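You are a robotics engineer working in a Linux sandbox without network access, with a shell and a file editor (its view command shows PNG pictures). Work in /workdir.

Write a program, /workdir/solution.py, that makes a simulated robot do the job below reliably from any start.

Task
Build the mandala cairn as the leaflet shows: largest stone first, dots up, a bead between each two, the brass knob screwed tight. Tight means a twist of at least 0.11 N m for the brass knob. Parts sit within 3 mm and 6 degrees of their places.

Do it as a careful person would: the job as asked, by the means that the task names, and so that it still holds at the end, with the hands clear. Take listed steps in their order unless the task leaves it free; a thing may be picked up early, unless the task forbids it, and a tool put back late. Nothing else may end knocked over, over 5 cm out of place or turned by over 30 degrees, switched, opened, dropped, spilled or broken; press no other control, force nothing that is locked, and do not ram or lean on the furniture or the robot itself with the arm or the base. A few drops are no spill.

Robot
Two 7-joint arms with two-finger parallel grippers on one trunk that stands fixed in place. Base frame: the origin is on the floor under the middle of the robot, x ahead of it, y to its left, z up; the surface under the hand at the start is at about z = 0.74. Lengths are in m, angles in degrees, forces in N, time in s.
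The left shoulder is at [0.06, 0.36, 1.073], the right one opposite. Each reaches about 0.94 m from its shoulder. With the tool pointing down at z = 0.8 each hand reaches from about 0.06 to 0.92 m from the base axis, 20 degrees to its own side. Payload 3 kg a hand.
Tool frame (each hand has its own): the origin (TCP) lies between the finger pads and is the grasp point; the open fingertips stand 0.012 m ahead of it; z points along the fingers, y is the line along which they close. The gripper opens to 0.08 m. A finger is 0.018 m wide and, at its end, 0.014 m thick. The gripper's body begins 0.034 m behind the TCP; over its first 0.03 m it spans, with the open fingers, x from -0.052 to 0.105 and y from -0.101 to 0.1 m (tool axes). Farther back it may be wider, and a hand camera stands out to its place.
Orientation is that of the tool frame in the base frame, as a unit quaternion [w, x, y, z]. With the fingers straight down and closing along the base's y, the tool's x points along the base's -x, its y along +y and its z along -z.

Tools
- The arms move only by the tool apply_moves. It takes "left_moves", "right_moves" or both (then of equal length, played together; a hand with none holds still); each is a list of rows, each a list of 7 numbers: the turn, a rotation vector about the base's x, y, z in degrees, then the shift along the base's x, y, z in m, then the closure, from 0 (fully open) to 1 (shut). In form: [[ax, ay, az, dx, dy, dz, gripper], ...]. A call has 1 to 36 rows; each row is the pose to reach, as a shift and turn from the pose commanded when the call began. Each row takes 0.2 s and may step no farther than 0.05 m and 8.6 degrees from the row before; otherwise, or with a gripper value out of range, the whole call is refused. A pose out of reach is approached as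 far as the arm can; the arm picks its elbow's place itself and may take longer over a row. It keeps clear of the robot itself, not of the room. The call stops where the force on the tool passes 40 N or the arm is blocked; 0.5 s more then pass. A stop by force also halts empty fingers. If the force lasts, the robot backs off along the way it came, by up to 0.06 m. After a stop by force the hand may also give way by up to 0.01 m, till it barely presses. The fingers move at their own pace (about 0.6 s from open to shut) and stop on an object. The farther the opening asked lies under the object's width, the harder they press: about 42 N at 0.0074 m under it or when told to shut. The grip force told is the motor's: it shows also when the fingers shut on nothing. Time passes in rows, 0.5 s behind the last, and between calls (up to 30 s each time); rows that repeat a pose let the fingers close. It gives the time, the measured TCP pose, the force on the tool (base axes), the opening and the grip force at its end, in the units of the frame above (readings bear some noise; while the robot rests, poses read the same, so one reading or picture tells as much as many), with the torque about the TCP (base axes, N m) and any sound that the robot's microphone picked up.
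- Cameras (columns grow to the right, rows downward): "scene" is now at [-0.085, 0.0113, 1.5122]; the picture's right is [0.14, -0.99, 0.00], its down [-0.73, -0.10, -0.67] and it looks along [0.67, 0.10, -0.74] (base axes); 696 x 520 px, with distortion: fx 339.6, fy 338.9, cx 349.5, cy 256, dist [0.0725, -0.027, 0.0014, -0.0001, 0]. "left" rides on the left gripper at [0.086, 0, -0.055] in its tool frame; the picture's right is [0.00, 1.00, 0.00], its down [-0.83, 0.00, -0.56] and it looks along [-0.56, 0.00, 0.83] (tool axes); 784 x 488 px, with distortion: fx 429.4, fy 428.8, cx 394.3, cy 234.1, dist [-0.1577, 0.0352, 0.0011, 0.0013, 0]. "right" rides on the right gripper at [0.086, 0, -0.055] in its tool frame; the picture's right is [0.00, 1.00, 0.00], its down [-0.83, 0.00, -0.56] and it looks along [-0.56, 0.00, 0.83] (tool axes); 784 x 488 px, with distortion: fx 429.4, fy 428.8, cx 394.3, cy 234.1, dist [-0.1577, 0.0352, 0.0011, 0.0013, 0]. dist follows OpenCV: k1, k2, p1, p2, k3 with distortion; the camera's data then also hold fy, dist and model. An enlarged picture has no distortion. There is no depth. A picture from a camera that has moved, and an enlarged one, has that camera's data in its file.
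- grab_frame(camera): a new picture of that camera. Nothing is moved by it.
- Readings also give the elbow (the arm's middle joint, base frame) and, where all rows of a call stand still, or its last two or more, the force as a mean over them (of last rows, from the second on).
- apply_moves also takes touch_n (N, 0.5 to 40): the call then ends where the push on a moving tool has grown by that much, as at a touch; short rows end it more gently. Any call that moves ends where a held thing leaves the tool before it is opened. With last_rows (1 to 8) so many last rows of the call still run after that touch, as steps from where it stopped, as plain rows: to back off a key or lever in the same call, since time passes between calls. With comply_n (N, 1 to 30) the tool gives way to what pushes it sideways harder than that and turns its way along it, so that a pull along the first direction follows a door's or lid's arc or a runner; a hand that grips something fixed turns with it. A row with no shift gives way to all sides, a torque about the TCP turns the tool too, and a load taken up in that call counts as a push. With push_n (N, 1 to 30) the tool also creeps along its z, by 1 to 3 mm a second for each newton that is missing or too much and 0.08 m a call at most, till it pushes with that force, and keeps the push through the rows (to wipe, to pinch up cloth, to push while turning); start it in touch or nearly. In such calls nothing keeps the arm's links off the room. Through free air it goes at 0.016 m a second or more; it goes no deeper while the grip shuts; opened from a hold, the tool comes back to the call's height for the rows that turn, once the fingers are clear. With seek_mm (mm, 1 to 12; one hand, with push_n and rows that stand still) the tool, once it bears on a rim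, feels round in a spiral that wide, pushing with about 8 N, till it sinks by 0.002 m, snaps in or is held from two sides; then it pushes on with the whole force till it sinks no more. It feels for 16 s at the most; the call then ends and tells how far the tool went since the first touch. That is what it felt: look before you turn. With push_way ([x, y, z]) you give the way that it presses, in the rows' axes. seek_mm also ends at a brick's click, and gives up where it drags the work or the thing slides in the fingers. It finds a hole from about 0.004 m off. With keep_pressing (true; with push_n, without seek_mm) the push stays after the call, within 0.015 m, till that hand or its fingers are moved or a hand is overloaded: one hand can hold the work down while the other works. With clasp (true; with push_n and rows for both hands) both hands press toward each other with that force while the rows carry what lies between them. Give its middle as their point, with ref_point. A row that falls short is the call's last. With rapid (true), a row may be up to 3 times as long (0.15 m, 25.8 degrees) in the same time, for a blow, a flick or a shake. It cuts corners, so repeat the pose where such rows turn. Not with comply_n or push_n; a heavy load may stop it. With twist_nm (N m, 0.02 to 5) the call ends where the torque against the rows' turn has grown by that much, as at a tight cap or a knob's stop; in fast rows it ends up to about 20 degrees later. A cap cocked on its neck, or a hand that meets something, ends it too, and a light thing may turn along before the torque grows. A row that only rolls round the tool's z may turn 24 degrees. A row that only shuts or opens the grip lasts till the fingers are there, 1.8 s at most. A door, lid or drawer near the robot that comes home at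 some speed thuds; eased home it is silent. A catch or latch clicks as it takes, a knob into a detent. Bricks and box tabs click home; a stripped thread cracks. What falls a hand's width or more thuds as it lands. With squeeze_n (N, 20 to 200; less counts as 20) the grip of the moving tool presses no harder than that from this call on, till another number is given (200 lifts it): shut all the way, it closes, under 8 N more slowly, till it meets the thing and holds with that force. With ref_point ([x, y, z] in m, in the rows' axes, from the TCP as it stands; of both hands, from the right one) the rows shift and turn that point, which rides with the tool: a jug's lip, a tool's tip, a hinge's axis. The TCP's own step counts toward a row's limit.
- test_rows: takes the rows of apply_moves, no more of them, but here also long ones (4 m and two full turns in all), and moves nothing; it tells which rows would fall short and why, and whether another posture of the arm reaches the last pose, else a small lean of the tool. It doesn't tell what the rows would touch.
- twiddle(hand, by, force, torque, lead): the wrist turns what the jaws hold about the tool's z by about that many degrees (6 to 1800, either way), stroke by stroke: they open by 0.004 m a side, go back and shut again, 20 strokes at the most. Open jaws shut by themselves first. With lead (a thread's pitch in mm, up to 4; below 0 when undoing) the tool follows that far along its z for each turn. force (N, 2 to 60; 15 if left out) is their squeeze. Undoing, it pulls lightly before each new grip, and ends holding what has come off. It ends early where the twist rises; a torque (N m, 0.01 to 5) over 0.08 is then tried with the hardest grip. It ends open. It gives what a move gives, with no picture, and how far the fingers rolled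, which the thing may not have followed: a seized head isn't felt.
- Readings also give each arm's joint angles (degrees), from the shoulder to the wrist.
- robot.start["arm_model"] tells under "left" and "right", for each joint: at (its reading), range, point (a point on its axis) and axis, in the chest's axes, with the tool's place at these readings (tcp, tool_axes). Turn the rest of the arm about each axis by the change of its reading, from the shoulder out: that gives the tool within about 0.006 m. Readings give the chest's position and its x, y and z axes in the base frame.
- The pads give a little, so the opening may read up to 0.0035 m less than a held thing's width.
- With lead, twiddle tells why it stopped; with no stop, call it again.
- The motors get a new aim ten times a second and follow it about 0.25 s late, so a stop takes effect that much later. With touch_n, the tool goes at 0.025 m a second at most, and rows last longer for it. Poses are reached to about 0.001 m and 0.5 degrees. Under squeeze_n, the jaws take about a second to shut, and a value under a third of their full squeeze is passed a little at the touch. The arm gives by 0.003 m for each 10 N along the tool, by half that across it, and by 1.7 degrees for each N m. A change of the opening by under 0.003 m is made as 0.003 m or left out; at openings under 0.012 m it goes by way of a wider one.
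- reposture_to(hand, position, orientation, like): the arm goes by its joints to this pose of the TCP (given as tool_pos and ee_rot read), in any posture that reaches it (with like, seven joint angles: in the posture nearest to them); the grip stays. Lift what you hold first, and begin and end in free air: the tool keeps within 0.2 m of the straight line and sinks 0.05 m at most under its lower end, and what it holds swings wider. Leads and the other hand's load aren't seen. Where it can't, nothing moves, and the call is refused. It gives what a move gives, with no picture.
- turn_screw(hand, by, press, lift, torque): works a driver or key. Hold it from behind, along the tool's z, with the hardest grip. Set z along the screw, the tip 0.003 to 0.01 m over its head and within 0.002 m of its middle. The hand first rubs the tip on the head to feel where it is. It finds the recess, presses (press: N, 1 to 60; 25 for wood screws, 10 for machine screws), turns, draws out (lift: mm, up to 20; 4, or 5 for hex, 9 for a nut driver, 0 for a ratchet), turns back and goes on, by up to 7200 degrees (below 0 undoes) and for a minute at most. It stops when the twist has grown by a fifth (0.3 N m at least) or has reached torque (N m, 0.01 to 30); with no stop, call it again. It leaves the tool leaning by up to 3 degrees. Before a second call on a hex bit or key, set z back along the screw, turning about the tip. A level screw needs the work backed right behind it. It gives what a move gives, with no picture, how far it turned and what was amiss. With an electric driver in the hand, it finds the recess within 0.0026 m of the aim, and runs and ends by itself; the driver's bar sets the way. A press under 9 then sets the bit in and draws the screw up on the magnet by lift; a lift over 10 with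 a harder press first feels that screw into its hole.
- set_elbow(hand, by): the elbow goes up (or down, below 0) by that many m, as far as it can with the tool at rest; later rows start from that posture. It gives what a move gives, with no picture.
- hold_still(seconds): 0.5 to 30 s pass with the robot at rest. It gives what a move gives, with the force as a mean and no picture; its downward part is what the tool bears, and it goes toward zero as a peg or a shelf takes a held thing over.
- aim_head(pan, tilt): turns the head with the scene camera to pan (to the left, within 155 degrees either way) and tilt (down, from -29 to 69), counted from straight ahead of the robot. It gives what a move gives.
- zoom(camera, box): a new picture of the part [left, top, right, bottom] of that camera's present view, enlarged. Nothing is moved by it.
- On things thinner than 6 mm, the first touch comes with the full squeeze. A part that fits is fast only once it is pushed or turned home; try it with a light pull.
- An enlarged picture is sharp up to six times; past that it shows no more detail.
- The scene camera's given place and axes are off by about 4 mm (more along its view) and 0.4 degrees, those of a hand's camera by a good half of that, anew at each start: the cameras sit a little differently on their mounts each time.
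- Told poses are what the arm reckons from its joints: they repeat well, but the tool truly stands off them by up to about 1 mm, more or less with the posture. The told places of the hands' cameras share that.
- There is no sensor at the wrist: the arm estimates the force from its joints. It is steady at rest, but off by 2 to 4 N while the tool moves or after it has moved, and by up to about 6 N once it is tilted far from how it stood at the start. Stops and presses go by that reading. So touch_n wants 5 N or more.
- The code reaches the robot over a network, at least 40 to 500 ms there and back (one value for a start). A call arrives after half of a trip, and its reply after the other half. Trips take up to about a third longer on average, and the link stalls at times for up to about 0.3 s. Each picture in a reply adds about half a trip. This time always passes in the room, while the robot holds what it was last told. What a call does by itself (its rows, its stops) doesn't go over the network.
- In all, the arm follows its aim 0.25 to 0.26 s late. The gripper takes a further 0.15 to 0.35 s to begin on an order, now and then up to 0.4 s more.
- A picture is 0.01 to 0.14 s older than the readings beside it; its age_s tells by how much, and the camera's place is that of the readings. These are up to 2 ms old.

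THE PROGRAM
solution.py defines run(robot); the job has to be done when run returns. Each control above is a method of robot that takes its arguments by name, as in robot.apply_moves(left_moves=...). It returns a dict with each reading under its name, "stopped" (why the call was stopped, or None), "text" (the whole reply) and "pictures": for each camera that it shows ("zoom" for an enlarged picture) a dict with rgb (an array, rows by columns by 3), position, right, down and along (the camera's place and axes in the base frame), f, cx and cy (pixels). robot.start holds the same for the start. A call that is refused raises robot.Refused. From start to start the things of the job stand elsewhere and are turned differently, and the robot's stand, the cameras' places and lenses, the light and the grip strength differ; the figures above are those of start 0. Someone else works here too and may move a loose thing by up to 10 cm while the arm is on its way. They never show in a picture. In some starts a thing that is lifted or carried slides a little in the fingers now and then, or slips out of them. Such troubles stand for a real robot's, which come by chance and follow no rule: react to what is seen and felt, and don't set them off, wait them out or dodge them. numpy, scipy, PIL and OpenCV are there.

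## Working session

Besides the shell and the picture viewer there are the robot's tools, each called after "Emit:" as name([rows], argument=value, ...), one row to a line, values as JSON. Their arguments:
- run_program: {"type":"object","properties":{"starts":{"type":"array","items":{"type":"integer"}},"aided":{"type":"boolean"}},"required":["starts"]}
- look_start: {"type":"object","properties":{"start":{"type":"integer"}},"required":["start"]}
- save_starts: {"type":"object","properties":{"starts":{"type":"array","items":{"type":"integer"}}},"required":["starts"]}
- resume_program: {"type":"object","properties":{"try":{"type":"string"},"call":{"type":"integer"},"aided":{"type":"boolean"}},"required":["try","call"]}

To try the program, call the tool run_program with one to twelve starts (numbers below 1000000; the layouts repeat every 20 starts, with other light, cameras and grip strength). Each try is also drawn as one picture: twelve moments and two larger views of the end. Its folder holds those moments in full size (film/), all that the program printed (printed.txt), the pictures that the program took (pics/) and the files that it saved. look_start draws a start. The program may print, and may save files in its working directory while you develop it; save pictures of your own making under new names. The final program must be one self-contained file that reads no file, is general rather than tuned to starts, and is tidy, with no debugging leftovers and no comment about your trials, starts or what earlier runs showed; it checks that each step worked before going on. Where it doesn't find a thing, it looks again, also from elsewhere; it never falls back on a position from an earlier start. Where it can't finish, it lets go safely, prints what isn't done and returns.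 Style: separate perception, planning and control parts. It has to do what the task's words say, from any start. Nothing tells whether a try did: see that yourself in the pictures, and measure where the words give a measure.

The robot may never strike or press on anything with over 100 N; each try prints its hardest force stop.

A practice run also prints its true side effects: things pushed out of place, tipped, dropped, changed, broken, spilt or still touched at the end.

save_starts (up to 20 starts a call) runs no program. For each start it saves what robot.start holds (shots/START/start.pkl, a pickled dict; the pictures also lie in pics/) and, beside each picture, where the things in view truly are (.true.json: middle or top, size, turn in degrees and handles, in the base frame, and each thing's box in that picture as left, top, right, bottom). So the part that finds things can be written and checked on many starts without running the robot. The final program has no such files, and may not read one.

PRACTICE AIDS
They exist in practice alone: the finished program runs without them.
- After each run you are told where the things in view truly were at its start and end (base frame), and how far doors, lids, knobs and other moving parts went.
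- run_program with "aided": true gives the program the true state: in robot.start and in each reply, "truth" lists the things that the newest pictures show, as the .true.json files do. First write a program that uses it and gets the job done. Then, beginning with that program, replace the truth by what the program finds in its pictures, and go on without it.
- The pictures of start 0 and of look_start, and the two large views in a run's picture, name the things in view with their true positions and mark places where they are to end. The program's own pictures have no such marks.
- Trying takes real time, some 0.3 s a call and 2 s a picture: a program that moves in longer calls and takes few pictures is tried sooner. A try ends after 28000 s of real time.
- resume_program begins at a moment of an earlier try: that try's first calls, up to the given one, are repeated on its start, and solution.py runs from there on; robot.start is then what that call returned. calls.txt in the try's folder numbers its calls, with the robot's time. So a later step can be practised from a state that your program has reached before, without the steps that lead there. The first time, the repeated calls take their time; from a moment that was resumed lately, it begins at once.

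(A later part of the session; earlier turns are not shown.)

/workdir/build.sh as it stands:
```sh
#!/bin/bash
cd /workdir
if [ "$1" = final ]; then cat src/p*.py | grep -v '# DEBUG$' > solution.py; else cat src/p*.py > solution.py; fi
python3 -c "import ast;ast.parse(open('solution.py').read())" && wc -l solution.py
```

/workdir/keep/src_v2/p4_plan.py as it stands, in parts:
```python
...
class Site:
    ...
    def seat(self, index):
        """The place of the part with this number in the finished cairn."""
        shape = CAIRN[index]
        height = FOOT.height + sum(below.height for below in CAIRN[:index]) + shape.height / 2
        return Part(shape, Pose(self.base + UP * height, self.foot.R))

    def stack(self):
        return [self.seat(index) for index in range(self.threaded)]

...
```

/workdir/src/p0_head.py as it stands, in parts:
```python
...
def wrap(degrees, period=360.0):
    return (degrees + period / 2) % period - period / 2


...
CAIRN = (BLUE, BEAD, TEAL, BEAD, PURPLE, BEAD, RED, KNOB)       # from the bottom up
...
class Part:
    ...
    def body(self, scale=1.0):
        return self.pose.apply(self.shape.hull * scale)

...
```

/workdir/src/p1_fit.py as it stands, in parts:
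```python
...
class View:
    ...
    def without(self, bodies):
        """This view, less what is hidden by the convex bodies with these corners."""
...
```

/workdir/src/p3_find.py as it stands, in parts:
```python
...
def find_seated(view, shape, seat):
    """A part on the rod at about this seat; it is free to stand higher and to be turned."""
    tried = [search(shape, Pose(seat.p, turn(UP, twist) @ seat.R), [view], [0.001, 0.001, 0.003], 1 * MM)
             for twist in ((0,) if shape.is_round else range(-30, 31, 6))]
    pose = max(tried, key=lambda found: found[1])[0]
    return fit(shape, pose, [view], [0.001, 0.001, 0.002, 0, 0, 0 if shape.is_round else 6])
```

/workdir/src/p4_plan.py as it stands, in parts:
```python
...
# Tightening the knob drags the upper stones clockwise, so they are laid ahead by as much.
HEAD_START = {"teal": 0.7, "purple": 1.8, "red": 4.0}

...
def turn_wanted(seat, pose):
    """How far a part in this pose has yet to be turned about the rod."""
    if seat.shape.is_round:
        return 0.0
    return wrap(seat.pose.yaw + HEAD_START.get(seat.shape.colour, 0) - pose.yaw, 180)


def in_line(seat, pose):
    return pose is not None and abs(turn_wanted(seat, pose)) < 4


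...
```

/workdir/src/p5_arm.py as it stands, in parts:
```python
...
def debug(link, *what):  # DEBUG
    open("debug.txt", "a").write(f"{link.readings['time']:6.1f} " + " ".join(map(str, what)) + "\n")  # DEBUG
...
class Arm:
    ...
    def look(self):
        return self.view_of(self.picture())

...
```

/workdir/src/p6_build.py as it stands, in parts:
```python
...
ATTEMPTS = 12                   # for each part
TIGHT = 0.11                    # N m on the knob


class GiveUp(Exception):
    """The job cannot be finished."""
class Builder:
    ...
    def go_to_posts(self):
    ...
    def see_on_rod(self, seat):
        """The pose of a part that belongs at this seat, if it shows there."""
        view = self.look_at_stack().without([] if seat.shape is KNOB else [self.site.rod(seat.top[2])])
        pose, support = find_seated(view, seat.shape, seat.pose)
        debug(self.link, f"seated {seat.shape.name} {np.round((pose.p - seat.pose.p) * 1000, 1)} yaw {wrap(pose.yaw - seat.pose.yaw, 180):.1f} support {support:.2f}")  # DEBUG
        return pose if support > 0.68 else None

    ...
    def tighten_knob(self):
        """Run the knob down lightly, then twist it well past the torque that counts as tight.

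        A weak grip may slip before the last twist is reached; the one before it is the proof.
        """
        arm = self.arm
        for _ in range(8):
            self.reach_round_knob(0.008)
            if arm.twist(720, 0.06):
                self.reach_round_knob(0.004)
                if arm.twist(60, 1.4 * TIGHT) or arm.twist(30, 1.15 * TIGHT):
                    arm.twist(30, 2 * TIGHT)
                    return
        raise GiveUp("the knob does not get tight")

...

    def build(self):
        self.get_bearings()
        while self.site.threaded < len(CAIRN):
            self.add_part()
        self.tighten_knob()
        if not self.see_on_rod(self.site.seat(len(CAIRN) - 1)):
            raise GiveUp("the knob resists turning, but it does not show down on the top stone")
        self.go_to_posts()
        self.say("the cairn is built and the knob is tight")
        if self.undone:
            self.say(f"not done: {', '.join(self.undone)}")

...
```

Emit:
resume_program(try="031_start2019", call=250, aided=true)

```text
start 2019: the program ran to its end; ended at 424 s after 1 calls; force stops 0; side effects: none; picture: runs/035_start2019/film.png
truly, at the start (base frame, m): drilled blue stone middle [0.603, 0.099, 0.759], turned -15.0 degrees; wooden bead middle [0.703, 0.099, 0.756], turned -90.0 degrees; drilled teal stone middle [0.709, -0.353, 0.758], turned 149.0 degrees; wooden bead middle [0.703, -0.281, 0.756], turned -90.0 degrees; drilled purple stone middle [0.693, 0.189, 0.758], turned 5.0 degrees; wooden bead middle [0.593, 0.189, 0.756], turned -90.0 degrees; drilled red stone middle [0.603, -0.281, 0.757], turned -10.0 degrees; brass knob middle [0.593, -0.371, 0.762], turned -90.0 degrees; cairn foot middle [0.663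, -0.091, 0.827], turned -90.0 degrees; cairn work board middle [0.643, -0.091, 0.744], turned -90.0 degrees
truly, at the end (base frame, m): drilled blue stone middle [0.663, -0.09, 0.787], turned -91.0 degrees; wooden bead middle [0.662, -0.091, 0.869], turned -117.0 degrees; drilled teal stone middle [0.663, -0.09, 0.82], turned -89.0 degrees; wooden bead middle [0.663, -0.091, 0.837], turned -69.0 degrees; drilled purple stone middle [0.663, -0.09, 0.853], turned -88.0 degrees; drilled red stone middle [0.662, -0.09, 0.884], turned 94.0 degrees; brass knob middle [0.663, -0.09, 0.913], turned -135.0 degrees; cairn foot middle [0.663, -0.09, 0.827], turned -90.0 degrees; cairn work board middle [0.643, -0.091, 0.744], turned -90.0 degrees; cairn leaflet middle [0.955, -0.132, 0.873], turned -91.0 degrees
[0.6631, -0.0904, 0.9161] [-0.3, 1.0, -0.2] 0.0389
drilled purple stone:-88.0/0@[0.663, -0.09, 0.853] drilled red stone:94.0/0@[0.662, -0.09, 0.884] brass knob:-135.0/0@[0.663, -0.09, 0.913] cairn foot:-90.0/0@[0.663, -0.09, 0.827]
```

```bash
cd /workdir && cp keep/v4_final.py solution.py
```

```text
(no output)
```

```bash
cd /workdir && md5sum solution.py keep/v4_final.py && diff -rq src keep/src_v4; cat dev/t30.py; ls runs/031_start2019/pics | tail -8; cat src/p1_fit.py
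```

```text
362331369c9cab2953ba536c6b3d9071  solution.py
362331369c9cab2953ba536c6b3d9071  keep/v4_final.py
import sys,glob,json,re
sys.path.insert(0,'/workdir/keep')
from v4_final import *
from PIL import Image
def load(f):
    d=json.load(open(f)); d['rgb']=np.array(Image.open(f[:-4]+'png').convert('RGB')); return d
feet={2010:(.663,-.041),2011:(.613,.009),2012:(.613,-.041),2013:(.562,.009),2014:(.663,.009),2015:(.713,-.091),2016:(.463,.011),2017:(.613,-.041),2018:(.613,-.091),2019:(.663,-.09)}
for s,(x,y) in feet.items():
    site=Site(Pose(np.array([x,y,0.763]),turn(UP,90)))
    out=[]
    for f in sorted(glob.glob(f'/workdir/runs/031_start{s}/pics/*_right.json')+glob.glob(f'/workdir/runs/031_start{s}/pics/*_left.json'))[-12:]:
        v=View(load(f)); t=tool_of(v)
        if np.linalg.norm(t.p-stack_viewpoint(site,RIGHT if 'right' in f else LEFT).p)>0.008: continue
        seat=site.seat(6)
        p,_=search(RED,seat.pose,[v],[.004,.004,.004],.001)
        p,sup=find_seated(v,RED,p)
        if sup>0.6: out.append(f"{f.split('/')[-1][:3]}: {wrap(p.yaw-90,180):.1f} ({sup:.2f})")
    print(s,out)
275_zoom.json
275_zoom.png
277_zoom.json
277_zoom.png
286_right.json
286_right.png
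302_right.json
302_right.png


# ======================================================================================
# Perception: pictures, and fitting a shape to their edges
# ======================================================================================

class View:
    """One picture with its camera. The camera's frame is right, down, along."""

    def __init__(self, picture, correction=None):
        axes = np.column_stack([picture[k] for k in ("right", "down", "along")])
        self.told = Pose(np.array(picture["position"], float), Rotation.from_matrix(axes).as_matrix())
        self.camera = self.told @ correction if correction else self.told
        self.rgb = picture["rgb"]
        self.size = np.array(self.rgb.shape[1::-1])
        self.f = np.array([picture["f"], picture.get("fy", picture["f"])])
        self.centre = np.array([picture["cx"], picture["cy"]])
        self.dist = np.array(picture.get("dist", np.zeros(5)), float)
        self.hidden = np.zeros(self.rgb.shape[:2], np.uint8)
        self._tones, self._slopes = {}, {}

    def project(self, points):
        local = (np.asarray(points) - self.camera.p) @ self.camera.R
        x, y = np.moveaxis(local[..., :2] / np.maximum(local[..., 2:], 0.01), -1, 0)
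        k1, k2, p1, p2, k3 = self.dist
        r2 = np.minimum(x * x + y * y, 2.5)
        radial = 1 + r2 * (k1 + r2 * (k2 + r2 * k3))
        bent = np.stack([x * radial + 2 * p1 * x * y + p2 * (r2 + 2 * x * x),
                         y * radial + 2 * p2 * x * y + p1 * (r2 + 2 * y * y)], -1)
        return bent * self.f + self.centre

    def scale(self, point):
        """Pixels for a metre at this point."""
        return self.f[0] / max(float((point - self.camera.p) @ self.camera.R[:, 2]), 0.01)

    def without(self, bodies):
        """This view, less what is hidden by the convex bodies with these corners."""
        view = copy.copy(self)
        view.hidden = self.hidden.copy()
        for body in bodies:
            outline = cv2.convexHull(np.clip(self.project(body), -4000, 4000).astype(np.int32))
            cv2.fillConvexPoly(view.hidden, outline, 1)
        return view

    def shows(self, pixels, margin=3):
        inside = np.all((pixels >= margin) & (pixels < self.size - 1 - margin), axis=-1)
        at = np.clip(pixels, 0, self.size - 1).astype(int)
        return inside & (self.hidden[at[..., 1], at[..., 0]] == 0)

    def tones(self, blur):
        """Log brightness and the log ratios red/green and blue/green, which shade leaves alone."""
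        if blur not in self._tones:
            logs = np.log(cv2.GaussianBlur(self.rgb.astype(np.float32), (0, 0), blur) + 8)
            r, g, b = cv2.split(logs)
            self._tones[blur] = cv2.merge([(r + g + b) / 3, r - g, b - g])
        return self._tones[blur]

    def steepness(self, pixels, normals, blur):
        """How large a step in tone the picture makes across these places."""
        if blur not in self._slopes:
            smooth = cv2.GaussianBlur(self.rgb.astype(np.float32), (0, 0), blur)
            gain = blur * 2.5 / 8 / (cv2.GaussianBlur(smooth, (0, 0), 2 * blur + 1) + 12)
            self._slopes[blur] = [cv2.Sobel(smooth, -1, *order) * gain for order in ((1, 0), (0, 1))]
        grid = np.ascontiguousarray(pixels, np.float32)
        along_x, along_y = (cv2.remap(s, grid, None, cv2.INTER_LINEAR) for s in self._slopes[blur])
        step = along_x * normals[:, None, None, 0] + along_y * normals[:, None, None, 1]
        grey = step.mean(-1, keepdims=True)
        return np.sqrt(grey[..., 0] ** 2 + 3 * np.sum((step - grey) ** 2, -1))


def unit_normals(tangents):
    normals = np.column_stack([tangents[:, 1], -tangents[:, 0]])
    return normals / np.maximum(np.linalg.norm(normals, axis=1, keepdims=True), 1e-9)


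def edges_of(shape, pose, view, count=90):
    """Points of the shape that make edges in the view, and the edges' normals there."""
    pixels = view.project(pose.apply(shape.hull))
    order = cv2.convexHull(pixels.astype(np.float32), returnPoints=False).ravel()
    order = np.append(order, order[0])
    run = np.append(0, np.cumsum(np.linalg.norm(np.diff(pixels[order], axis=0), axis=1)))
    marks = np.linspace(0, run[-1], count, endpoint=False)
    curves = [np.column_stack([np.interp(marks, run, column) for column in shape.hull[order].T])]
    eye = pose.inverse().apply(view.camera.p)
    if eye[2] > 0.25 * np.linalg.norm(eye):
        curves += [ring(r, r, z, count // 3) for r, z in shape.rims]
    normals = []
    for curve in curves:
        pixels = view.project(pose.apply(curve))
        normals.append(unit_normals(np.roll(pixels, -1, 0) - np.roll(pixels, 1, 0)))
    points, normals = np.vstack(curves), np.vstack(normals)
    seen = view.shows(view.project(pose.apply(points)))
    return points[seen], normals[seen]


def blur_for(pixels):
    """The smoothing that suits a search in steps of so many pixels."""
    return float(min((1.0, 1.5, 2.5, 4.0, 6.0), key=lambda blur: abs(blur - pixels)))


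def edge_score(shape, pose, views, shifts, step, edges=edges_of):
    """For each shift of the pose: how well the shape's edges lie on edges of the pictures (0 to 1)."""
    total, count = np.zeros(len(shifts)), 0
    for view in views:
        points, normals = edges(shape, pose, view)
        if len(points):
            pixels = view.project(pose.apply(points)[:, None] + shifts)
            steep = view.steepness(pixels, normals, blur_for(0.6 * step * view.scale(pose.p)))
            total += np.sum(steep / (steep + 0.12), axis=0)
            count += len(points)
    return total / max(count, 1)


def search(shape, pose, views, reach, step, axes=np.eye(3), edges=edges_of):
    """The best pose on a grid of shifts, out to reach along each of the axes, and its score."""
    ticks = [np.arange(-round(r / step), round(r / step) + 1) * step for r in reach]
    shifts = np.stack(np.meshgrid(*ticks), -1).reshape(-1, 3) @ axes.T
    scores = edge_score(shape, pose, views, shifts, step, edges)
    return pose.shifted(shifts[np.argmax(scores)]), float(scores.max())


def nearest_edges(view, pixels, normals, reach):
    """Signed distance in pixels from each point to a clear edge near it, and that edge's clearness."""
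    offsets = np.linspace(-reach, reach, 25)
    steep = view.steepness(pixels[:, None] + normals[:, None] * offsets[:, None], normals,
                           blur_for(reach / 6))
    middle, before, after = steep[:, 1:-1], steep[:, :-2], steep[:, 2:]
    clear = middle / (middle + 0.06) * (middle >= before) * (middle > after)
    best = np.argmax(clear * np.exp(-(offsets[1:-1] / reach) ** 2), axis=1)
    at = np.arange(len(best)), best
    bend = np.minimum(before[at] + after[at] - 2 * middle[at], -1e-6)
    between = np.clip(0.5 * (before[at] - after[at]) / bend, -0.5, 0.5)
    return offsets[1:-1][best] + between * (offsets[1] - offsets[0]), clear[at]


def nudged(pose, change):
    return Pose(pose.p + change[:3], Rotation.from_rotvec(change[3:]).as_matrix() @ pose.R)


def fit(shape, pose, views, doubt, reach=2 * MM, edges=edges_of):
    """Pull the pose onto the pictures' edges.

    doubt gives how far the first pose may be off: three shifts and three turns about the base's
    axes. Returns the pose and the share of the shape's edges that the pictures bear out.
    """
    doubt = np.maximum(np.append(doubt[:3], np.radians(doubt[3:])), 1e-7)
    moved, support = np.zeros(6), 0.0
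    for share in (1.0, 1.0, 0.7, 0.5, 0.35, 0.25, 0.2, 0.2):
        slopes, gaps, clearness, widths = [], [], [], []
        for view in views:
            points, normals = edges(shape, pose, view)
            if len(points) < 8:
                continue
            pixels = view.project(pose.apply(points))
            width = max(reach * share * view.scale(pose.p), 3.0)
            gap, clear = nearest_edges(view, pixels, normals, width)
            tried = [view.project(nudged(pose, 1e-5 * e).apply(points)) - pixels for e in np.eye(6)]
            slopes.append(np.einsum("knd,nd->nk", np.array(tried) / 1e-5, normals))
            gaps.append(gap)
            clearness.append(clear)
            widths.append(np.full(len(gap), width))
        if not slopes:
            return pose, 0.0
        slope, gap, clear, width = (np.concatenate(v) for v in (slopes, gaps, clearness, widths))
        change = np.zeros(6)
        for _ in range(4):
            miss = (gap - slope @ change) / (0.25 * width)
            weight = clear ** 2 / (1 + miss ** 2) / (0.5 * width) ** 2
            normal = slope.T @ (slope * weight[:, None]) + np.diag(doubt ** -2)
            change = np.linalg.solve(normal, slope.T @ (weight * gap) - moved / doubt ** 2)
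        pose, moved = nudged(pose, change), moved + change
        support = float(np.mean((np.abs(miss) < 1.5) & (clear > 0.3)))
    return pose, support


def supports(shape, pose, views, reach=2 * MM):
    """How well each view bears the pose out, allowing for a little error in its camera's place."""
    return [fit(shape, pose, [view], [0.0005] * 3 + [0] * 3, reach)[1] for view in views]
```

```bash
cd /workdir && for c in blue teal purple red; do echo -n "$c: "; grep -h "seated $c" runs/024_*/debug.txt runs/014_*/debug.txt | sed 's/.*yaw \([-0-9.]*\) support \(.*\)/\1/' | tr '\n' ' '; echo; done; grep -h "held red" runs/024_*/debug.txt | cut -c1-150 | tail -12; cat src/p2_hand.py; cat dev/drop2.py
```

```text
blue: -0.1 0.6 -0.6 -0.1 -2.0 -1.6 -10.8 -12.4 -0.4 -0.1 -0.8 0.3 
teal: 0.6 0.5 -12.2 -11.4 0.9 0.7 -0.1 0.5 -0.1 0.2 0.1 0.8 
purple: 1.9 1.8 1.8 1.9 3.2 1.8 1.6 1.6 2.0 1.9 
red: 3.7 3.6 19.3 24.8 3.0 3.4 2.3 2.8 3.1 3.4 3.0 2.7 
 288.9 held red stone [0.2 0.2 8. ] at [0.6628 0.0095 0.9329] yaw -0.1 abs 3.3 tilt 0.6 support 0.91 gap 0.034
 293.4 held red stone [ 0.5  0.3 10.4] at [0.6631 0.009  0.8846] yaw -1.7 abs 2.7 tilt 1.6 support 0.86 gap 0.034
 246.2 held red stone [1.1 0.1 6.7] at [ 0.613  -0.0413  0.9339] yaw -0.1 abs 3.6 tilt 0.9 support 0.84 gap 0.034
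 251.2 held red stone [1.2 0.1 6.7] at [ 0.6126 -0.0401  0.8864] yaw -0.3 abs 4.0 tilt 0.5 support 0.81 gap 0.034
 306.0 held red stone [0.3 0.1 7.2] at [ 0.7128 -0.0416  0.9338] yaw 0.3 abs 4.2 tilt 1.1 support 0.87 gap 0.0343
 310.5 held red stone [0.5 0.2 7.2] at [ 0.7134 -0.0408  0.8858] yaw 0.8 abs 4.7 tilt 2.3 support 0.81 gap 0.0343
 237.5 held red stone [0.9 0.  7.3] at [0.663  0.0095 0.9331] yaw -0.2 abs 3.5 tilt 1.0 support 0.93 gap 0.0342
 242.2 held red stone [1.1 0.  7.2] at [0.663  0.0093 0.8857] yaw -0.2 abs 4.2 tilt 0.6 support 0.89 gap 0.0342
 284.1 held red stone [0.6 0.  7.7] at [ 0.613  -0.0889  0.9334] yaw 0.1 abs 3.9 tilt 1.2 support 0.93 gap 0.034
 290.1 held red stone [0.7 0.1 7.8] at [ 0.6131 -0.0891  0.8871] yaw 0.0 abs 4.2 tilt 0.3 support 0.87 gap 0.034
 252.8 held red stone [0.6 0.  7.3] at [0.663  0.0094 0.9328] yaw 0.0 abs 4.4 tilt 0.6 support 0.88 gap 0.0338
 258.2 held red stone [0.8 0.  7.2] at [0.6631 0.0092 0.8863] yaw 0.1 abs 3.9 tilt 0.3 support 0.83 gap 0.0338


# ======================================================================================
# Perception: the hand as its own camera sees it
# ======================================================================================

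CAMERA_IN_TOOL = Pose(np.array([0.0858, 0.0, -0.0547]),
                      Rotation.from_euler("yxz", [34.25, 0, -90], degrees=True).as_matrix().T)

# Straight edges of a finger: two ends each, as x, depth behind the pad's face and z (mm).
FINGER_EDGES = np.array([[(9, 2, 8.7), (9, 12, 8.7)], [(-9, 1, -5.9), (-9, 7, -5.9)],
                         [(-8.5, 0, -5.9), (-4, 0, -5.9)], [(9, 14, -5), (9, 14, 6)],
                         [(9, 9, -5), (9, 9, 7)]]) * MM


def tool_of(view):
    """The tool's pose when its camera took the view; steadier than the arm's own reading."""
    return view.told @ CAMERA_IN_TOOL.inverse()


def both_fingers(points, gap):
    outward = np.asarray(points) + [0, gap / 2, 0]
    return [outward, outward * [1, -1, 1]]


def finger_edges(gap, pose, view):
    """Like edges_of, for the two fingers at this opening."""
    ends = np.vstack(both_fingers(FINGER_EDGES, gap))
    points = ends[:, :1] + np.linspace(0, 1, 8)[:, None] * (ends[:, 1:] - ends[:, :1])
    pixels = view.project(pose.apply(ends))
    return points.reshape(-1, 3), np.repeat(unit_normals(pixels[:, 1] - pixels[:, 0]), 8, axis=0)


def without_fingers(view, gap):
    pad = [(x, y, z) for x in (-10, 10) for y in (-0.7, 15) for z in (-7, 11)]
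    shank = [(x, y, z) for x in (-11, 11) for y, z in ((7, -5), (16, -5), (10, -36), (30, -36))]
    return view.without(tool_of(view).apply(finger) for body in (pad, shank)
                        for finger in both_fingers(np.array(body) * MM, gap))


def camera_correction(pictures, gap):
    """How the camera truly sits on its mount, from where its pictures show the open fingers."""
    views = [View(picture) for picture in pictures]
    for view in views:
        view.camera = CAMERA_IN_TOOL
    edges = lambda _, pose, view: finger_edges(gap, pose, view)
    pose, _ = search(None, Pose(np.zeros(3)), views, np.array([6, 6, 9]) * MM, 0.8 * MM,
                     CAMERA_IN_TOOL.R, edges)
    pose, support = fit(None, pose, views, [0.003] * 3 + [0] * 3, 1.2 * MM, edges)
    return Pose(-pose.p @ CAMERA_IN_TOOL.R), support


def run(robot):
    import pickle
    b = Builder(robot)
    rng = np.random.default_rng(int(abs(robot.start["right_tool_pos"][0] * 1e4 + robot.start["left_tool_pos"][1] * 1e5)))
    b.get_bearings()
    b.go_to_posts()
    known = {side: list(b.site.loose[side]) for side in (LEFT, RIGHT)}
    site = b.site
    for shape in (KNOB, RED, PURPLE, TEAL, BEAD):
        side, part = next((side, part) for side in known for part in known[side] if part.shape is shape)
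        arm = b.arms[side]
        try:
            b.search_for = lambda shape: (arm, part)
            b.pick_up(shape)
            if shape is BEAD or rng.random() < 0.3:
                way = level(90 * side + rng.uniform(-90, 90))
                goal = Pose(site.base + way * rng.uniform(0.03, 0.085) + UP * 0.175, facing(-60 * side))
                arm.move(goal)
            else:
                spot = site.base + [rng.uniform(-0.13, 0.0), side * rng.uniform(0.12, 0.3), 0.2]
                arm.move(Pose(spot, facing(60 * side)))
                arm.move(Pose(spot - UP * 0.1, facing(60 * side, 85)))
            arm.let_go()
            arm.rise(site.travel_z)
        except Trouble as t:
            print("trouble", t)
            b.put_back(arm)
        b.go_to_posts()
    truth = None
    posts = {}
    for side, arm in b.arms.items():
        r = b.link.call("grab_frame", camera=arm.name)
        posts[side] = (r["pictures"][arm.name], r["truth"])
    out = dict(posts=posts, corr={side: arm.correction.p for side, arm in b.arms.items()}, foot=(site.foot.p, site.foot.R), close=[])
    seen = []
    for side, arm in b.arms.items():
        for t in posts[side][1]:
            c = np.array(t["centre"])
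            if "cairn" in t["name"] or (c[1] - site.base[1]) * side < 0 or c[2] < 0.7:
                continue
            shape = next(s for s in CAIRN if s.name.split()[0] in t["name"])
            if t["tilt"] < 3 and abs(c[2] - shape.height / 2 - 0.749) < 0.002 and rng.random() < 0.6:
                continue
            rough = c + rng.uniform(-0.006, 0.006, 3)
            axes = facing(heading(rough - SHOULDER * [1, side, 1]))
            pics = []
            try:
                for y in (-0.06, 0.06):
                    arm.move(at_height(Pose(rough + axes @ [0.05, y, 0], axes), site.travel_z))
                    arm.view_of = lambda picture: picture
                    pics.append(arm.look_closely(rough + shape.hull, 0.025))
                out["close"].append(dict(pics=pics, truth=t, side=side, rough=rough))
            except Trouble as e:
                print(e)
        b.go_to_posts()
    pickle.dump(out, open("fallen.pkl", "wb"))grep: runs/014_*/debug.txt: No such file or directory
grep: runs/014_*/debug.txt: No such file or directory
grep: runs/014_*/debug.txt: No such file or directory
grep: runs/014_*/debug.txt: No such file or directory
```

```bash
cd /workdir && python3 - <<'EOF'
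p='src/p4_plan.py'; s=open(p).read()
s=s.replace('HEAD_START = {"teal": 0.7, "purple": 1.8, "red": 4.0}','HEAD_START = {"teal": 1.0, "purple": 2.4, "red": 5.2}')
s=s.replace('abs(turn_wanted(seat, pose)) < 4','abs(turn_wanted(seat, pose)) < 3')
open(p,'w').write(s)
p='src/p6_build.py'; s=open(p).read()
s=s.replace('for _ in range(8):\n            self.reach_round_knob','for _ in range(12):\n            self.reach_round_knob')
s=s.replace('''    def build(self):
''','''    def check_top(self):
        """See that the knob is down, and that tightening it has left the top stone in line."""
        stone, knob = self.site.stack()[-2:]
        if not self.see_on_rod(knob):
            raise GiveUp("the knob resists turning, but it does not show down on the top stone")
        pose, support = find_seated(self.arm.look().without([knob.body(1.1)]), stone.shape, stone.pose)
        debug(self.link, f"top yaw {wrap(pose.yaw - stone.pose.yaw, 180):.1f} support {support:.2f} foot {self.site.foot.yaw:.1f}")  # DEBUG
        if support > 0.68 and abs(wrap(pose.yaw - stone.pose.yaw, 180)) > ASKEW:
            self.undone.append(f"keeping the {stone.shape.name} in line")

    def build(self):
''')
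s=s.replace('''        if not self.see_on_rod(self.site.seat(len(CAIRN) - 1)):
            raise GiveUp("the knob resists turning, but it does not show down on the top stone")
        self.go_to_posts()
''','''        self.check_top()
        self.go_to_posts()
''')
s=s.replace('''TIGHT = 0.11                    # N m on the knob
''','''TIGHT = 0.11                    # N m on the knob
ASKEW = 6                       # a stone that ends turned by more is out of its place
''')
open(p,'w').write(s)
EOF
diff -r keep/src_v4 src; ./build.sh
```

```text
diff -r keep/src_v4/p4_plan.py src/p4_plan.py
19c19
< HEAD_START = {"teal": 0.7, "purple": 1.8, "red": 4.0}
---
> HEAD_START = {"teal": 1.0, "purple": 2.4, "red": 5.2}
146c146
<     return pose is not None and abs(turn_wanted(seat, pose)) < 4
---
>     return pose is not None and abs(turn_wanted(seat, pose)) < 3
diff -r keep/src_v4/p6_build.py src/p6_build.py
8a9
> ASKEW = 6                       # a stone that ends turned by more is out of its place
397c398
<         for _ in range(8):
---
>         for _ in range(12):
439a441,450
>     def check_top(self):
>         """See that the knob is down, and that tightening it has left the top stone in line."""
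>         stone, knob = self.site.stack()[-2:]
>         if not self.see_on_rod(knob):
>             raise GiveUp("the knob resists turning, but it does not show down on the top stone")
>         pose, support = find_seated(self.arm.look().without([knob.body(1.1)]), stone.shape, stone.pose)
>         debug(self.link, f"top yaw {wrap(pose.yaw - stone.pose.yaw, 180):.1f} support {support:.2f} foot {self.site.foot.yaw:.1f}")  # DEBUG
>         if support > 0.68 and abs(wrap(pose.yaw - stone.pose.yaw, 180)) > ASKEW:
>             self.undone.append(f"keeping the {stone.shape.name} in line")
> 
445,446c456
<         if not self.see_on_rod(self.site.seat(len(CAIRN) - 1)):
<             raise GiveUp("the knob resists turning, but it does not show down on the top stone")
---
>         self.check_top()
1540 solution.py
```

Emit:
run_program(starts=[3000,3001,3002,3003,3004,3005,3006,3007,3008,3009])

```text
start 3000: the program ran to its end; ended at 570 s after 210 calls; force stops 0; side effects: none; picture: runs/036_start3000/film.png
truly, at the start (base frame, m): drilled blue stone middle [0.544, 0.307, 0.759], turned 136.0 degrees; wooden bead middle [0.653, 0.299, 0.756], turned -90.0 degrees; drilled teal stone middle [0.643, -0.171, 0.758], turned 10.0 degrees; wooden bead middle [0.633, -0.079, 0.756], turned -136.0 degrees; drilled purple stone middle [0.643, 0.389, 0.758], turned 5.0 degrees; wooden bead middle [0.543, 0.389, 0.756], turned -90.0 degrees; drilled red stone middle [0.553, -0.081, 0.757], turned -10.0 degrees; brass knob middle [0.543, -0.171, 0.762], turned -90.0 degrees; cairn foot middle [0.613, 0.109, 0.827], turned -90.0 degrees; cairn work board middle [0.593, 0.109, 0.744], turned -90.0 degrees
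truly, at the end (base frame, m): drilled blue stone middle [0.613, 0.109, 0.787], turned 90.0 degrees; wooden bead middle [0.613, 0.109, 0.869], turned -119.0 degrees; drilled teal stone middle [0.613, 0.109, 0.82], turned 91.0 degrees; wooden bead middle [0.612, 0.109, 0.837], turned -114.0 degrees; drilled purple stone middle [0.613, 0.109, 0.853], turned -89.0 degrees; drilled red stone middle [0.613, 0.109, 0.884], turned 94.0 degrees; brass knob middle [0.613, 0.109, 0.905], turned -74.0 degrees; cairn foot middle [0.613, 0.109, 0.827], turned -90.0 degrees; cairn work board middle [0.593, 0.109, 0.744], turned -90.0 degrees
  50.5 s  the blue stone is on the rod
  88.8 s  the bead is on the rod
 130.0 s  the teal stone is on the rod
 167.9 s  the bead is on the rod
 207.5 s  the purple stone is on the rod
 243.8 s  the bead is on the rod
 284.3 s  the red stone is on the rod
 328.6 s  the brass knob is on the rod
 569.7 s  the cairn is built and the knob is tight

start 3001: the program ran to its end; ended at 489 s after 209 calls; force stops 0; side effects: none; picture: runs/036_start3001/film.png
truly, at the start (base frame, m): drilled blue stone middle [0.553, 0.199, 0.759], turned -15.0 degrees; wooden bead middle [0.641, 0.184, 0.756], turned -80.0 degrees; drilled teal stone middle [0.643, -0.271, 0.758], turned 10.0 degrees; wooden bead middle [0.641, -0.166, 0.756], turned -141.0 degrees; drilled purple stone middle [0.627, 0.286, 0.758], turned 80.0 degrees; wooden bead middle [0.543, 0.289, 0.756], turned -90.0 degrees; drilled red stone middle [0.553, -0.181, 0.757], turned -10.0 degrees; brass knob middle [0.543, -0.271, 0.762], turned -90.0 degrees; cairn foot middle [0.613, 0.009, 0.827], turned -90.0 degrees; cairn work board middle [0.593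, 0.009, 0.744], turned -90.0 degrees; cairn leaflet middle [0.874, -0.027, 0.873], turned -87.0 degrees
truly, at the end (base frame, m): drilled blue stone middle [0.613, 0.009, 0.787], turned -90.0 degrees; wooden bead middle [0.613, 0.009, 0.869], turned -111.0 degrees; drilled teal stone middle [0.612, 0.009, 0.82], turned 90.0 degrees; wooden bead middle [0.612, 0.009, 0.837], turned -112.0 degrees; drilled purple stone middle [0.613, 0.009, 0.853], turned 90.0 degrees; drilled red stone middle [0.612, 0.009, 0.884], turned 92.0 degrees; brass knob middle [0.613, 0.009, 0.905], turned -77.0 degrees; cairn foot middle [0.613, 0.009, 0.827], turned -90.0 degrees; cairn work board middle [0.593, 0.009, 0.744], turned -90.0 degrees
  42.8 s  the blue stone is on the rod
  75.9 s  the bead is on the rod
 109.7 s  the teal stone is on the rod
 142.2 s  the bead is on the rod
 175.6 s  the purple stone is on the rod
 207.5 s  the bead is on the rod
 240.7 s  the red stone is on the rod
 277.8 s  the brass knob is on the rod
 488.9 s  the cairn is built and the knob is tight

start 3002: the program ran to its end; ended at 654 s after 296 calls; force stops 0; side effects: none; picture: runs/036_start3002/film.png
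truly, at the start (base frame, m): drilled blue stone middle [0.503, 0.199, 0.759], turned -15.0 degrees; wooden bead middle [0.622, 0.185, 0.756], turned 180.0 degrees; drilled teal stone middle [0.593, -0.271, 0.758], turned 10.0 degrees; wooden bead middle [0.603, -0.181, 0.756], turned -90.0 degrees; drilled purple stone middle [0.593, 0.289, 0.758], turned 5.0 degrees; wooden bead middle [0.493, 0.289, 0.756], turned -90.0 degrees; drilled red stone middle [0.516, -0.162, 0.757], turned -63.0 degrees; brass knob middle [0.493, -0.271, 0.762], turned -90.0 degrees; cairn foot middle [0.563, 0.009, 0.827], turned -90.0 degrees; cairn work board middle [0.543, 0.009, 0.744], turned -90.0 degrees
truly, at the end (base frame, m): drilled blue stone middle [0.563, 0.009, 0.787], turned -90.0 degrees; wooden bead middle [0.564, 0.009, 0.837], turned -138.0 degrees; drilled teal stone middle [0.563, 0.009, 0.82], turned 90.0 degrees; wooden bead middle [0.564, 0.009, 0.869], turned 174.0 degrees; drilled purple stone middle [0.564, 0.009, 0.853], turned -90.0 degrees; drilled red stone middle [0.563, 0.009, 0.884], turned -88.0 degrees; brass knob middle [0.563, 0.009, 0.905], turned -57.0 degrees; cairn foot middle [0.563, 0.009, 0.827], turned -90.0 degrees; cairn work board middle [0.543, 0.009, 0.744], turned -90.0 degrees
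  44.5 s  the blue stone is on the rod
  78.7 s  the bead is on the rod
 100.0 s  the teal stone slipped out of the fingers
 111.5 s  the teal stone is not on the rod
 153.6 s  the teal stone is on the rod
 175.8 s  the bead slipped out of the fingers
 185.4 s  the bead is not on the rod
 193.5 s  the bead has to be laid right first
 226.1 s  the hands did not get to their posts: stopped in row 8 (right hand): the arm was blocked (forearm on something outside); the commanded pose is now the measured one
 264.7 s  the bead is on the rod
 301.1 s  the purple stone is on the rod
 333.3 s  the bead is on the rod
 365.5 s  the red stone is on the rod
 392.4 s  the knob caught on the rod
 413.7 s  the brass knob is on the rod
 653.9 s  the cairn is built and the knob is tight

start 3003: the program ran to its end; ended at 503 s after 225 calls; force stops 0; side effects: none; picture: runs/036_start3003/film.png
truly, at the start (base frame, m): drilled blue stone middle [0.553, 0.249, 0.759], turned -15.0 degrees; wooden bead middle [0.64, 0.231, 0.756], turned -136.0 degrees; drilled teal stone middle [0.643, -0.221, 0.758], turned 10.0 degrees; wooden bead middle [0.653, -0.131, 0.756], turned -90.0 degrees; drilled purple stone middle [0.643, 0.339, 0.758], turned 5.0 degrees; wooden bead middle [0.528, 0.324, 0.756], turned -109.0 degrees; drilled red stone middle [0.553, -0.131, 0.757], turned -10.0 degrees; brass knob middle [0.535, -0.234, 0.762], turned -32.0 degrees; cairn foot middle [0.613, 0.059, 0.827], turned -90.0 degrees; cairn work board middle [0.593, 0.059, 0.744], turned -90.0 degrees; cairn leaflet middle [0.884, 0.09, 0.873], turned -94.0 degrees
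truly, at the end (base frame, m): drilled blue stone middle [0.613, 0.059, 0.787], turned -89.0 degrees; wooden bead middle [0.613, 0.059, 0.869], turned -163.0 degrees; drilled teal stone middle [0.613, 0.059, 0.82], turned 91.0 degrees; drilled purple stone middle [0.613, 0.059, 0.853], turned -89.0 degrees; wooden bead middle [0.614, 0.059, 0.837], turned -132.0 degrees; drilled red stone middle [0.613, 0.059, 0.884], turned 93.0 degrees; brass knob middle [0.613, 0.059, 0.905], turned -17.0 degrees; cairn foot middle [0.613, 0.059, 0.827], turned -90.0 degrees; cairn work board middle [0.593, 0.059, 0.744], turned -90.0 degrees
  42.1 s  the blue stone is on the rod
  54.8 s  the bead does not lie as it was seen
  95.2 s  the bead is on the rod
 128.7 s  the teal stone is on the rod
 161.5 s  the bead is on the rod
 195.5 s  the purple stone is on the rod
 226.2 s  the bead is on the rod
 258.9 s  the red stone is on the rod
 295.6 s  the brass knob is on the rod
 502.9 s  the cairn is built and the knob is tight

start 3004: the program ran to its end; ended at 601 s after 209 calls; force stops 0; side effects: none; picture: runs/036_start3004/film.png
truly, at the start (base frame, m): drilled blue stone middle [0.603, 0.199, 0.759], turned -15.0 degrees; wooden bead middle [0.703, 0.199, 0.756], turned -90.0 degrees; drilled teal stone middle [0.693, -0.271, 0.758], turned 10.0 degrees; wooden bead middle [0.703, -0.181, 0.756], turned -90.0 degrees; drilled purple stone middle [0.689, 0.298, 0.758], turned -5.0 degrees; wooden bead middle [0.593, 0.289, 0.756], turned -90.0 degrees; drilled red stone middle [0.603, -0.181, 0.757], turned -10.0 degrees; brass knob middle [0.593, -0.271, 0.762], turned -90.0 degrees; cairn foot middle [0.663, 0.009, 0.827], turned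 -90.0 degrees; cairn work board middle [0.643, 0.009, 0.744], turned -90.0 degrees
truly, at the end (base frame, m): drilled blue stone middle [0.663, 0.009, 0.787], turned -90.0 degrees; wooden bead middle [0.663, 0.01, 0.869], turned -119.0 degrees; drilled teal stone middle [0.663, 0.009, 0.82], turned 90.0 degrees; wooden bead middle [0.663, 0.009, 0.837], turned -58.0 degrees; drilled purple stone middle [0.662, 0.01, 0.853], turned -90.0 degrees; drilled red stone middle [0.663, 0.01, 0.884], turned 92.0 degrees; brass knob middle [0.663, 0.009, 0.905], turned -77.0 degrees; cairn foot middle [0.663, 0.009, 0.827], turned -90.0 degrees; cairn work board middle [0.643, 0.009, 0.744], turned -90.0 degrees
  55.0 s  the blue stone is on the rod
  97.5 s  the bead is on the rod
 140.4 s  the teal stone is on the rod
 181.5 s  the bead is on the rod
 224.3 s  the purple stone is on the rod
 264.9 s  the bead is on the rod
 307.7 s  the red stone is on the rod
 354.0 s  the brass knob is on the rod
 600.7 s  the cairn is built and the knob is tight

start 3005: the program ran to its end; ended at 612 s after 225 calls; force stops 0; side effects: none; picture: runs/036_start3005/film.png
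truly, at the start (base frame, m): drilled blue stone middle [0.553, 0.149, 0.759], turned -15.0 degrees; wooden bead middle [0.653, 0.149, 0.756], turned -90.0 degrees; drilled teal stone middle [0.643, -0.321, 0.758], turned 10.0 degrees; wooden bead middle [0.66, -0.248, 0.756], turned 141.0 degrees; drilled purple stone middle [0.643, 0.239, 0.758], turned 5.0 degrees; wooden bead middle [0.543, 0.239, 0.756], turned -90.0 degrees; drilled red stone middle [0.562, -0.231, 0.757], turned -14.0 degrees; brass knob middle [0.543, -0.321, 0.762], turned -90.0 degrees; cairn foot middle [0.613, -0.041, 0.827], turned -90.0 degrees; cairn work board middle [0.593, -0.041, 0.744], turned -90.0 degrees; cairn leaflet middle [0.898, -0.113, 0.873], turned -87.0 degrees
truly, at the end (base frame, m): drilled blue stone middle [0.613, -0.04, 0.787], turned -89.0 degrees; wooden bead middle [0.613, -0.041, 0.869], turned -129.0 degrees; drilled teal stone middle [0.613, -0.041, 0.82], turned 90.0 degrees; wooden bead middle [0.613, -0.041, 0.837], turned 177.0 degrees; drilled purple stone middle [0.613, -0.041, 0.853], turned -91.0 degrees; drilled red stone middle [0.613, -0.041, 0.884], turned 90.0 degrees; brass knob middle [0.613, -0.041, 0.905], turned -62.0 degrees; cairn foot middle [0.613, -0.041, 0.827], turned -90.0 degrees; cairn work board middle [0.593, -0.041, 0.744], turned -90.0 degrees
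  53.5 s  the blue stone is on the rod
  94.0 s  the bead is on the rod
 135.0 s  the teal stone is on the rod
 174.5 s  the bead is on the rod
 191.0 s  the purple stone does not lie as it was seen
 245.5 s  the purple stone is on the rod
 284.3 s  the bead is on the rod
 325.6 s  the red stone is on the rod
 370.0 s  the brass knob is on the rod
 611.7 s  the cairn is built and the knob is tight

start 3006: the program ran to its end; ended at 600 s after 211 calls; force stops 0; side effects: none; picture: runs/036_start3006/film.png
truly, at the start (base frame, m): drilled blue stone middle [0.639, 0.142, 0.759], turned 18.0 degrees; wooden bead middle [0.753, 0.149, 0.756], turned -90.0 degrees; drilled teal stone middle [0.743, -0.321, 0.758], turned 10.0 degrees; wooden bead middle [0.753, -0.231, 0.756], turned -90.0 degrees; drilled purple stone middle [0.743, 0.239, 0.758], turned 5.0 degrees; wooden bead middle [0.643, 0.239, 0.756], turned -90.0 degrees; drilled red stone middle [0.666, -0.219, 0.757], turned 121.0 degrees; brass knob middle [0.643, -0.321, 0.762], turned -90.0 degrees; cairn foot middle [0.713, -0.041, 0.827], turned -90.0 degrees; cairn work board middle [0.693, -0.041, 0.744], turned -90.0 degrees
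truly, at the end (base frame, m): drilled blue stone middle [0.713, -0.04, 0.787], turned -90.0 degrees; wooden bead middle [0.713, -0.041, 0.869], turned -129.0 degrees; drilled teal stone middle [0.713, -0.04, 0.82], turned 89.0 degrees; wooden bead middle [0.713, -0.041, 0.837], turned -61.0 degrees; drilled purple stone middle [0.713, -0.041, 0.853], turned -92.0 degrees; drilled red stone middle [0.713, -0.041, 0.884], turned 90.0 degrees; brass knob middle [0.713, -0.041, 0.905], turned -68.0 degrees; cairn foot middle [0.713, -0.041, 0.827], turned -90.0 degrees; cairn work board middle [0.693, -0.041, 0.744], turned -90.0 degrees
  58.1 s  the blue stone is on the rod
  99.5 s  the bead is on the rod
 140.7 s  the teal stone is on the rod
 180.3 s  the bead is on the rod
 223.7 s  the purple stone is on the rod
 263.7 s  the bead is on the rod
 301.1 s  the red stone is on the rod
 344.9 s  the brass knob is on the rod
 599.5 s  the cairn is built and the knob is tight

start 3007: the program ran to its end; ended at 543 s after 227 calls; force stops 0; side effects: none; picture: runs/036_start3007/film.png
truly, at the start (base frame, m): drilled blue stone middle [0.588, 0.213, 0.759], turned -97.0 degrees; wooden bead middle [0.684, 0.2, 0.756], turned -55.0 degrees; drilled teal stone middle [0.682, -0.256, 0.758], turned -69.0 degrees; wooden bead middle [0.703, -0.181, 0.756], turned -90.0 degrees; drilled purple stone middle [0.693, 0.289, 0.758], turned 5.0 degrees; wooden bead middle [0.593, 0.289, 0.756], turned -90.0 degrees; drilled red stone middle [0.603, -0.181, 0.757], turned -10.0 degrees; brass knob middle [0.593, -0.271, 0.762], turned -90.0 degrees; cairn foot middle [0.663, 0.009, 0.827], turned -90.0 degrees; cairn work board middle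 [0.643, 0.009, 0.744], turned -90.0 degrees
truly, at the end (base frame, m): drilled blue stone middle [0.663, 0.01, 0.787], turned -89.0 degrees; wooden bead middle [0.663, 0.009, 0.869], turned -93.0 degrees; drilled teal stone middle [0.663, 0.009, 0.82], turned -91.0 degrees; wooden bead middle [0.663, 0.009, 0.837], turned -65.0 degrees; drilled purple stone middle [0.663, 0.009, 0.853], turned -91.0 degrees; drilled red stone middle [0.663, 0.009, 0.884], turned 87.0 degrees; brass knob middle [0.663, 0.009, 0.905], turned -76.0 degrees; cairn foot middle [0.663, 0.009, 0.827], turned -90.0 degrees; cairn work board middle [0.643, 0.009, 0.744], turned -90.0 degrees
  42.9 s  the blue stone is on the rod
  76.8 s  the bead is on the rod
  90.2 s  the teal stone does not lie as it was seen
 136.2 s  the teal stone is on the rod
 168.8 s  the bead is on the rod
 203.8 s  the purple stone is on the rod
 236.7 s  the bead is on the rod
 270.8 s  the red stone is on the rod
 309.8 s  the brass knob is on the rod
 543.3 s  the cairn is built and the knob is tight

start 3008: the program ran to its end; ended at 531 s after 211 calls; force stops 0; side effects: none; picture: runs/036_start3008/film.png
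truly, at the start (base frame, m): drilled blue stone middle [0.553, 0.099, 0.759], turned -15.0 degrees; wooden bead middle [0.653, 0.099, 0.756], turned -90.0 degrees; drilled teal stone middle [0.625, -0.367, 0.758], turned 89.0 degrees; wooden bead middle [0.653, -0.281, 0.756], turned -90.0 degrees; drilled purple stone middle [0.643, 0.189, 0.758], turned 5.0 degrees; wooden bead middle [0.536, 0.183, 0.756], turned -2.0 degrees; drilled red stone middle [0.553, -0.281, 0.757], turned -10.0 degrees; brass knob middle [0.543, -0.371, 0.762], turned -90.0 degrees; cairn foot middle [0.613, -0.091, 0.827], turned -90.0 degrees; cairn work board middle [0.593, -0.091, 0.744], turned -90.0 degrees; cairn leaflet middle [0.881, -0.038, 0.873], turned -95.0 degrees
truly, at the end (base frame, m): drilled blue stone middle [0.614, -0.091, 0.787], turned -93.0 degrees; wooden bead middle [0.614, -0.092, 0.869], turned -123.0 degrees; drilled teal stone middle [0.614, -0.092, 0.82], turned 89.0 degrees; wooden bead middle [0.614, -0.091, 0.837], turned -54.0 degrees; drilled purple stone middle [0.613, -0.092, 0.853], turned -92.0 degrees; drilled red stone middle [0.613, -0.092, 0.884], turned 89.0 degrees; brass knob middle [0.613, -0.091, 0.905], turned -68.0 degrees; cairn foot middle [0.613, -0.091, 0.827], turned -90.0 degrees; cairn work board middle [0.593, -0.091, 0.744], turned -90.0 degrees
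  42.8 s  the blue stone is on the rod
  75.8 s  the bead is on the rod
 109.0 s  the teal stone is on the rod
 140.9 s  the bead is on the rod
 175.3 s  the purple stone is on the rod
 206.1 s  the bead is on the rod
 239.4 s  the red stone is on the rod
 277.2 s  the brass knob is on the rod
 531.4 s  the cairn is built and the knob is tight

start 3009: the program ran to its end; ended at 573 s after 223 calls; force stops 0; side effects: none; picture: runs/036_start3009/film.png
truly, at the start (base frame, m): drilled blue stone middle [0.603, 0.199, 0.759], turned -15.0 degrees; wooden bead middle [0.703, 0.199, 0.756], turned -90.0 degrees; drilled teal stone middle [0.693, -0.271, 0.758], turned 10.0 degrees; wooden bead middle [0.712, -0.195, 0.756], turned 52.0 degrees; drilled purple stone middle [0.693, 0.289, 0.758], turned 5.0 degrees; wooden bead middle [0.593, 0.289, 0.756], turned -90.0 degrees; drilled red stone middle [0.603, -0.181, 0.757], turned -10.0 degrees; brass knob middle [0.583, -0.289, 0.762], turned 69.0 degrees; cairn foot middle [0.663, 0.009, 0.827], turned -90.0 degrees; cairn work board middle [0.643, 0.009, 0.744], turned -90.0 degrees; cairn leaflet middle [0.95, -0.018, 0.873], turned -96.0 degrees
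truly, at the end (base frame, m): drilled blue stone middle [0.661, 0.009, 0.787], turned -89.0 degrees; wooden bead middle [0.661, 0.008, 0.869], turned -120.0 degrees; drilled teal stone middle [0.662, 0.008, 0.82], turned 90.0 degrees; wooden bead middle [0.662, 0.008, 0.837], turned 84.0 degrees; drilled purple stone middle [0.661, 0.009, 0.853], turned -88.0 degrees; drilled red stone middle [0.661, 0.008, 0.884], turned 89.0 degrees; brass knob middle [0.662, 0.009, 0.905], turned 90.0 degrees; cairn foot middle [0.662, 0.009, 0.827], turned -90.0 degrees; cairn work board middle [0.643, 0.009, 0.744], turned -90.0 degrees
  42.2 s  the blue stone is on the rod
  74.6 s  the bead is on the rod
 107.9 s  the teal stone is on the rod
 139.5 s  the bead is on the rod
 174.1 s  the purple stone is on the rod
 199.4 s  the bead sits on the shoulder where the thread ends
 212.3 s  the bead is on the rod
 245.2 s  the red stone is on the rod
 271.2 s  the knob caught on the rod
 291.1 s  the brass knob is on the rod
 573.2 s  the cairn is built and the knob is tight
```

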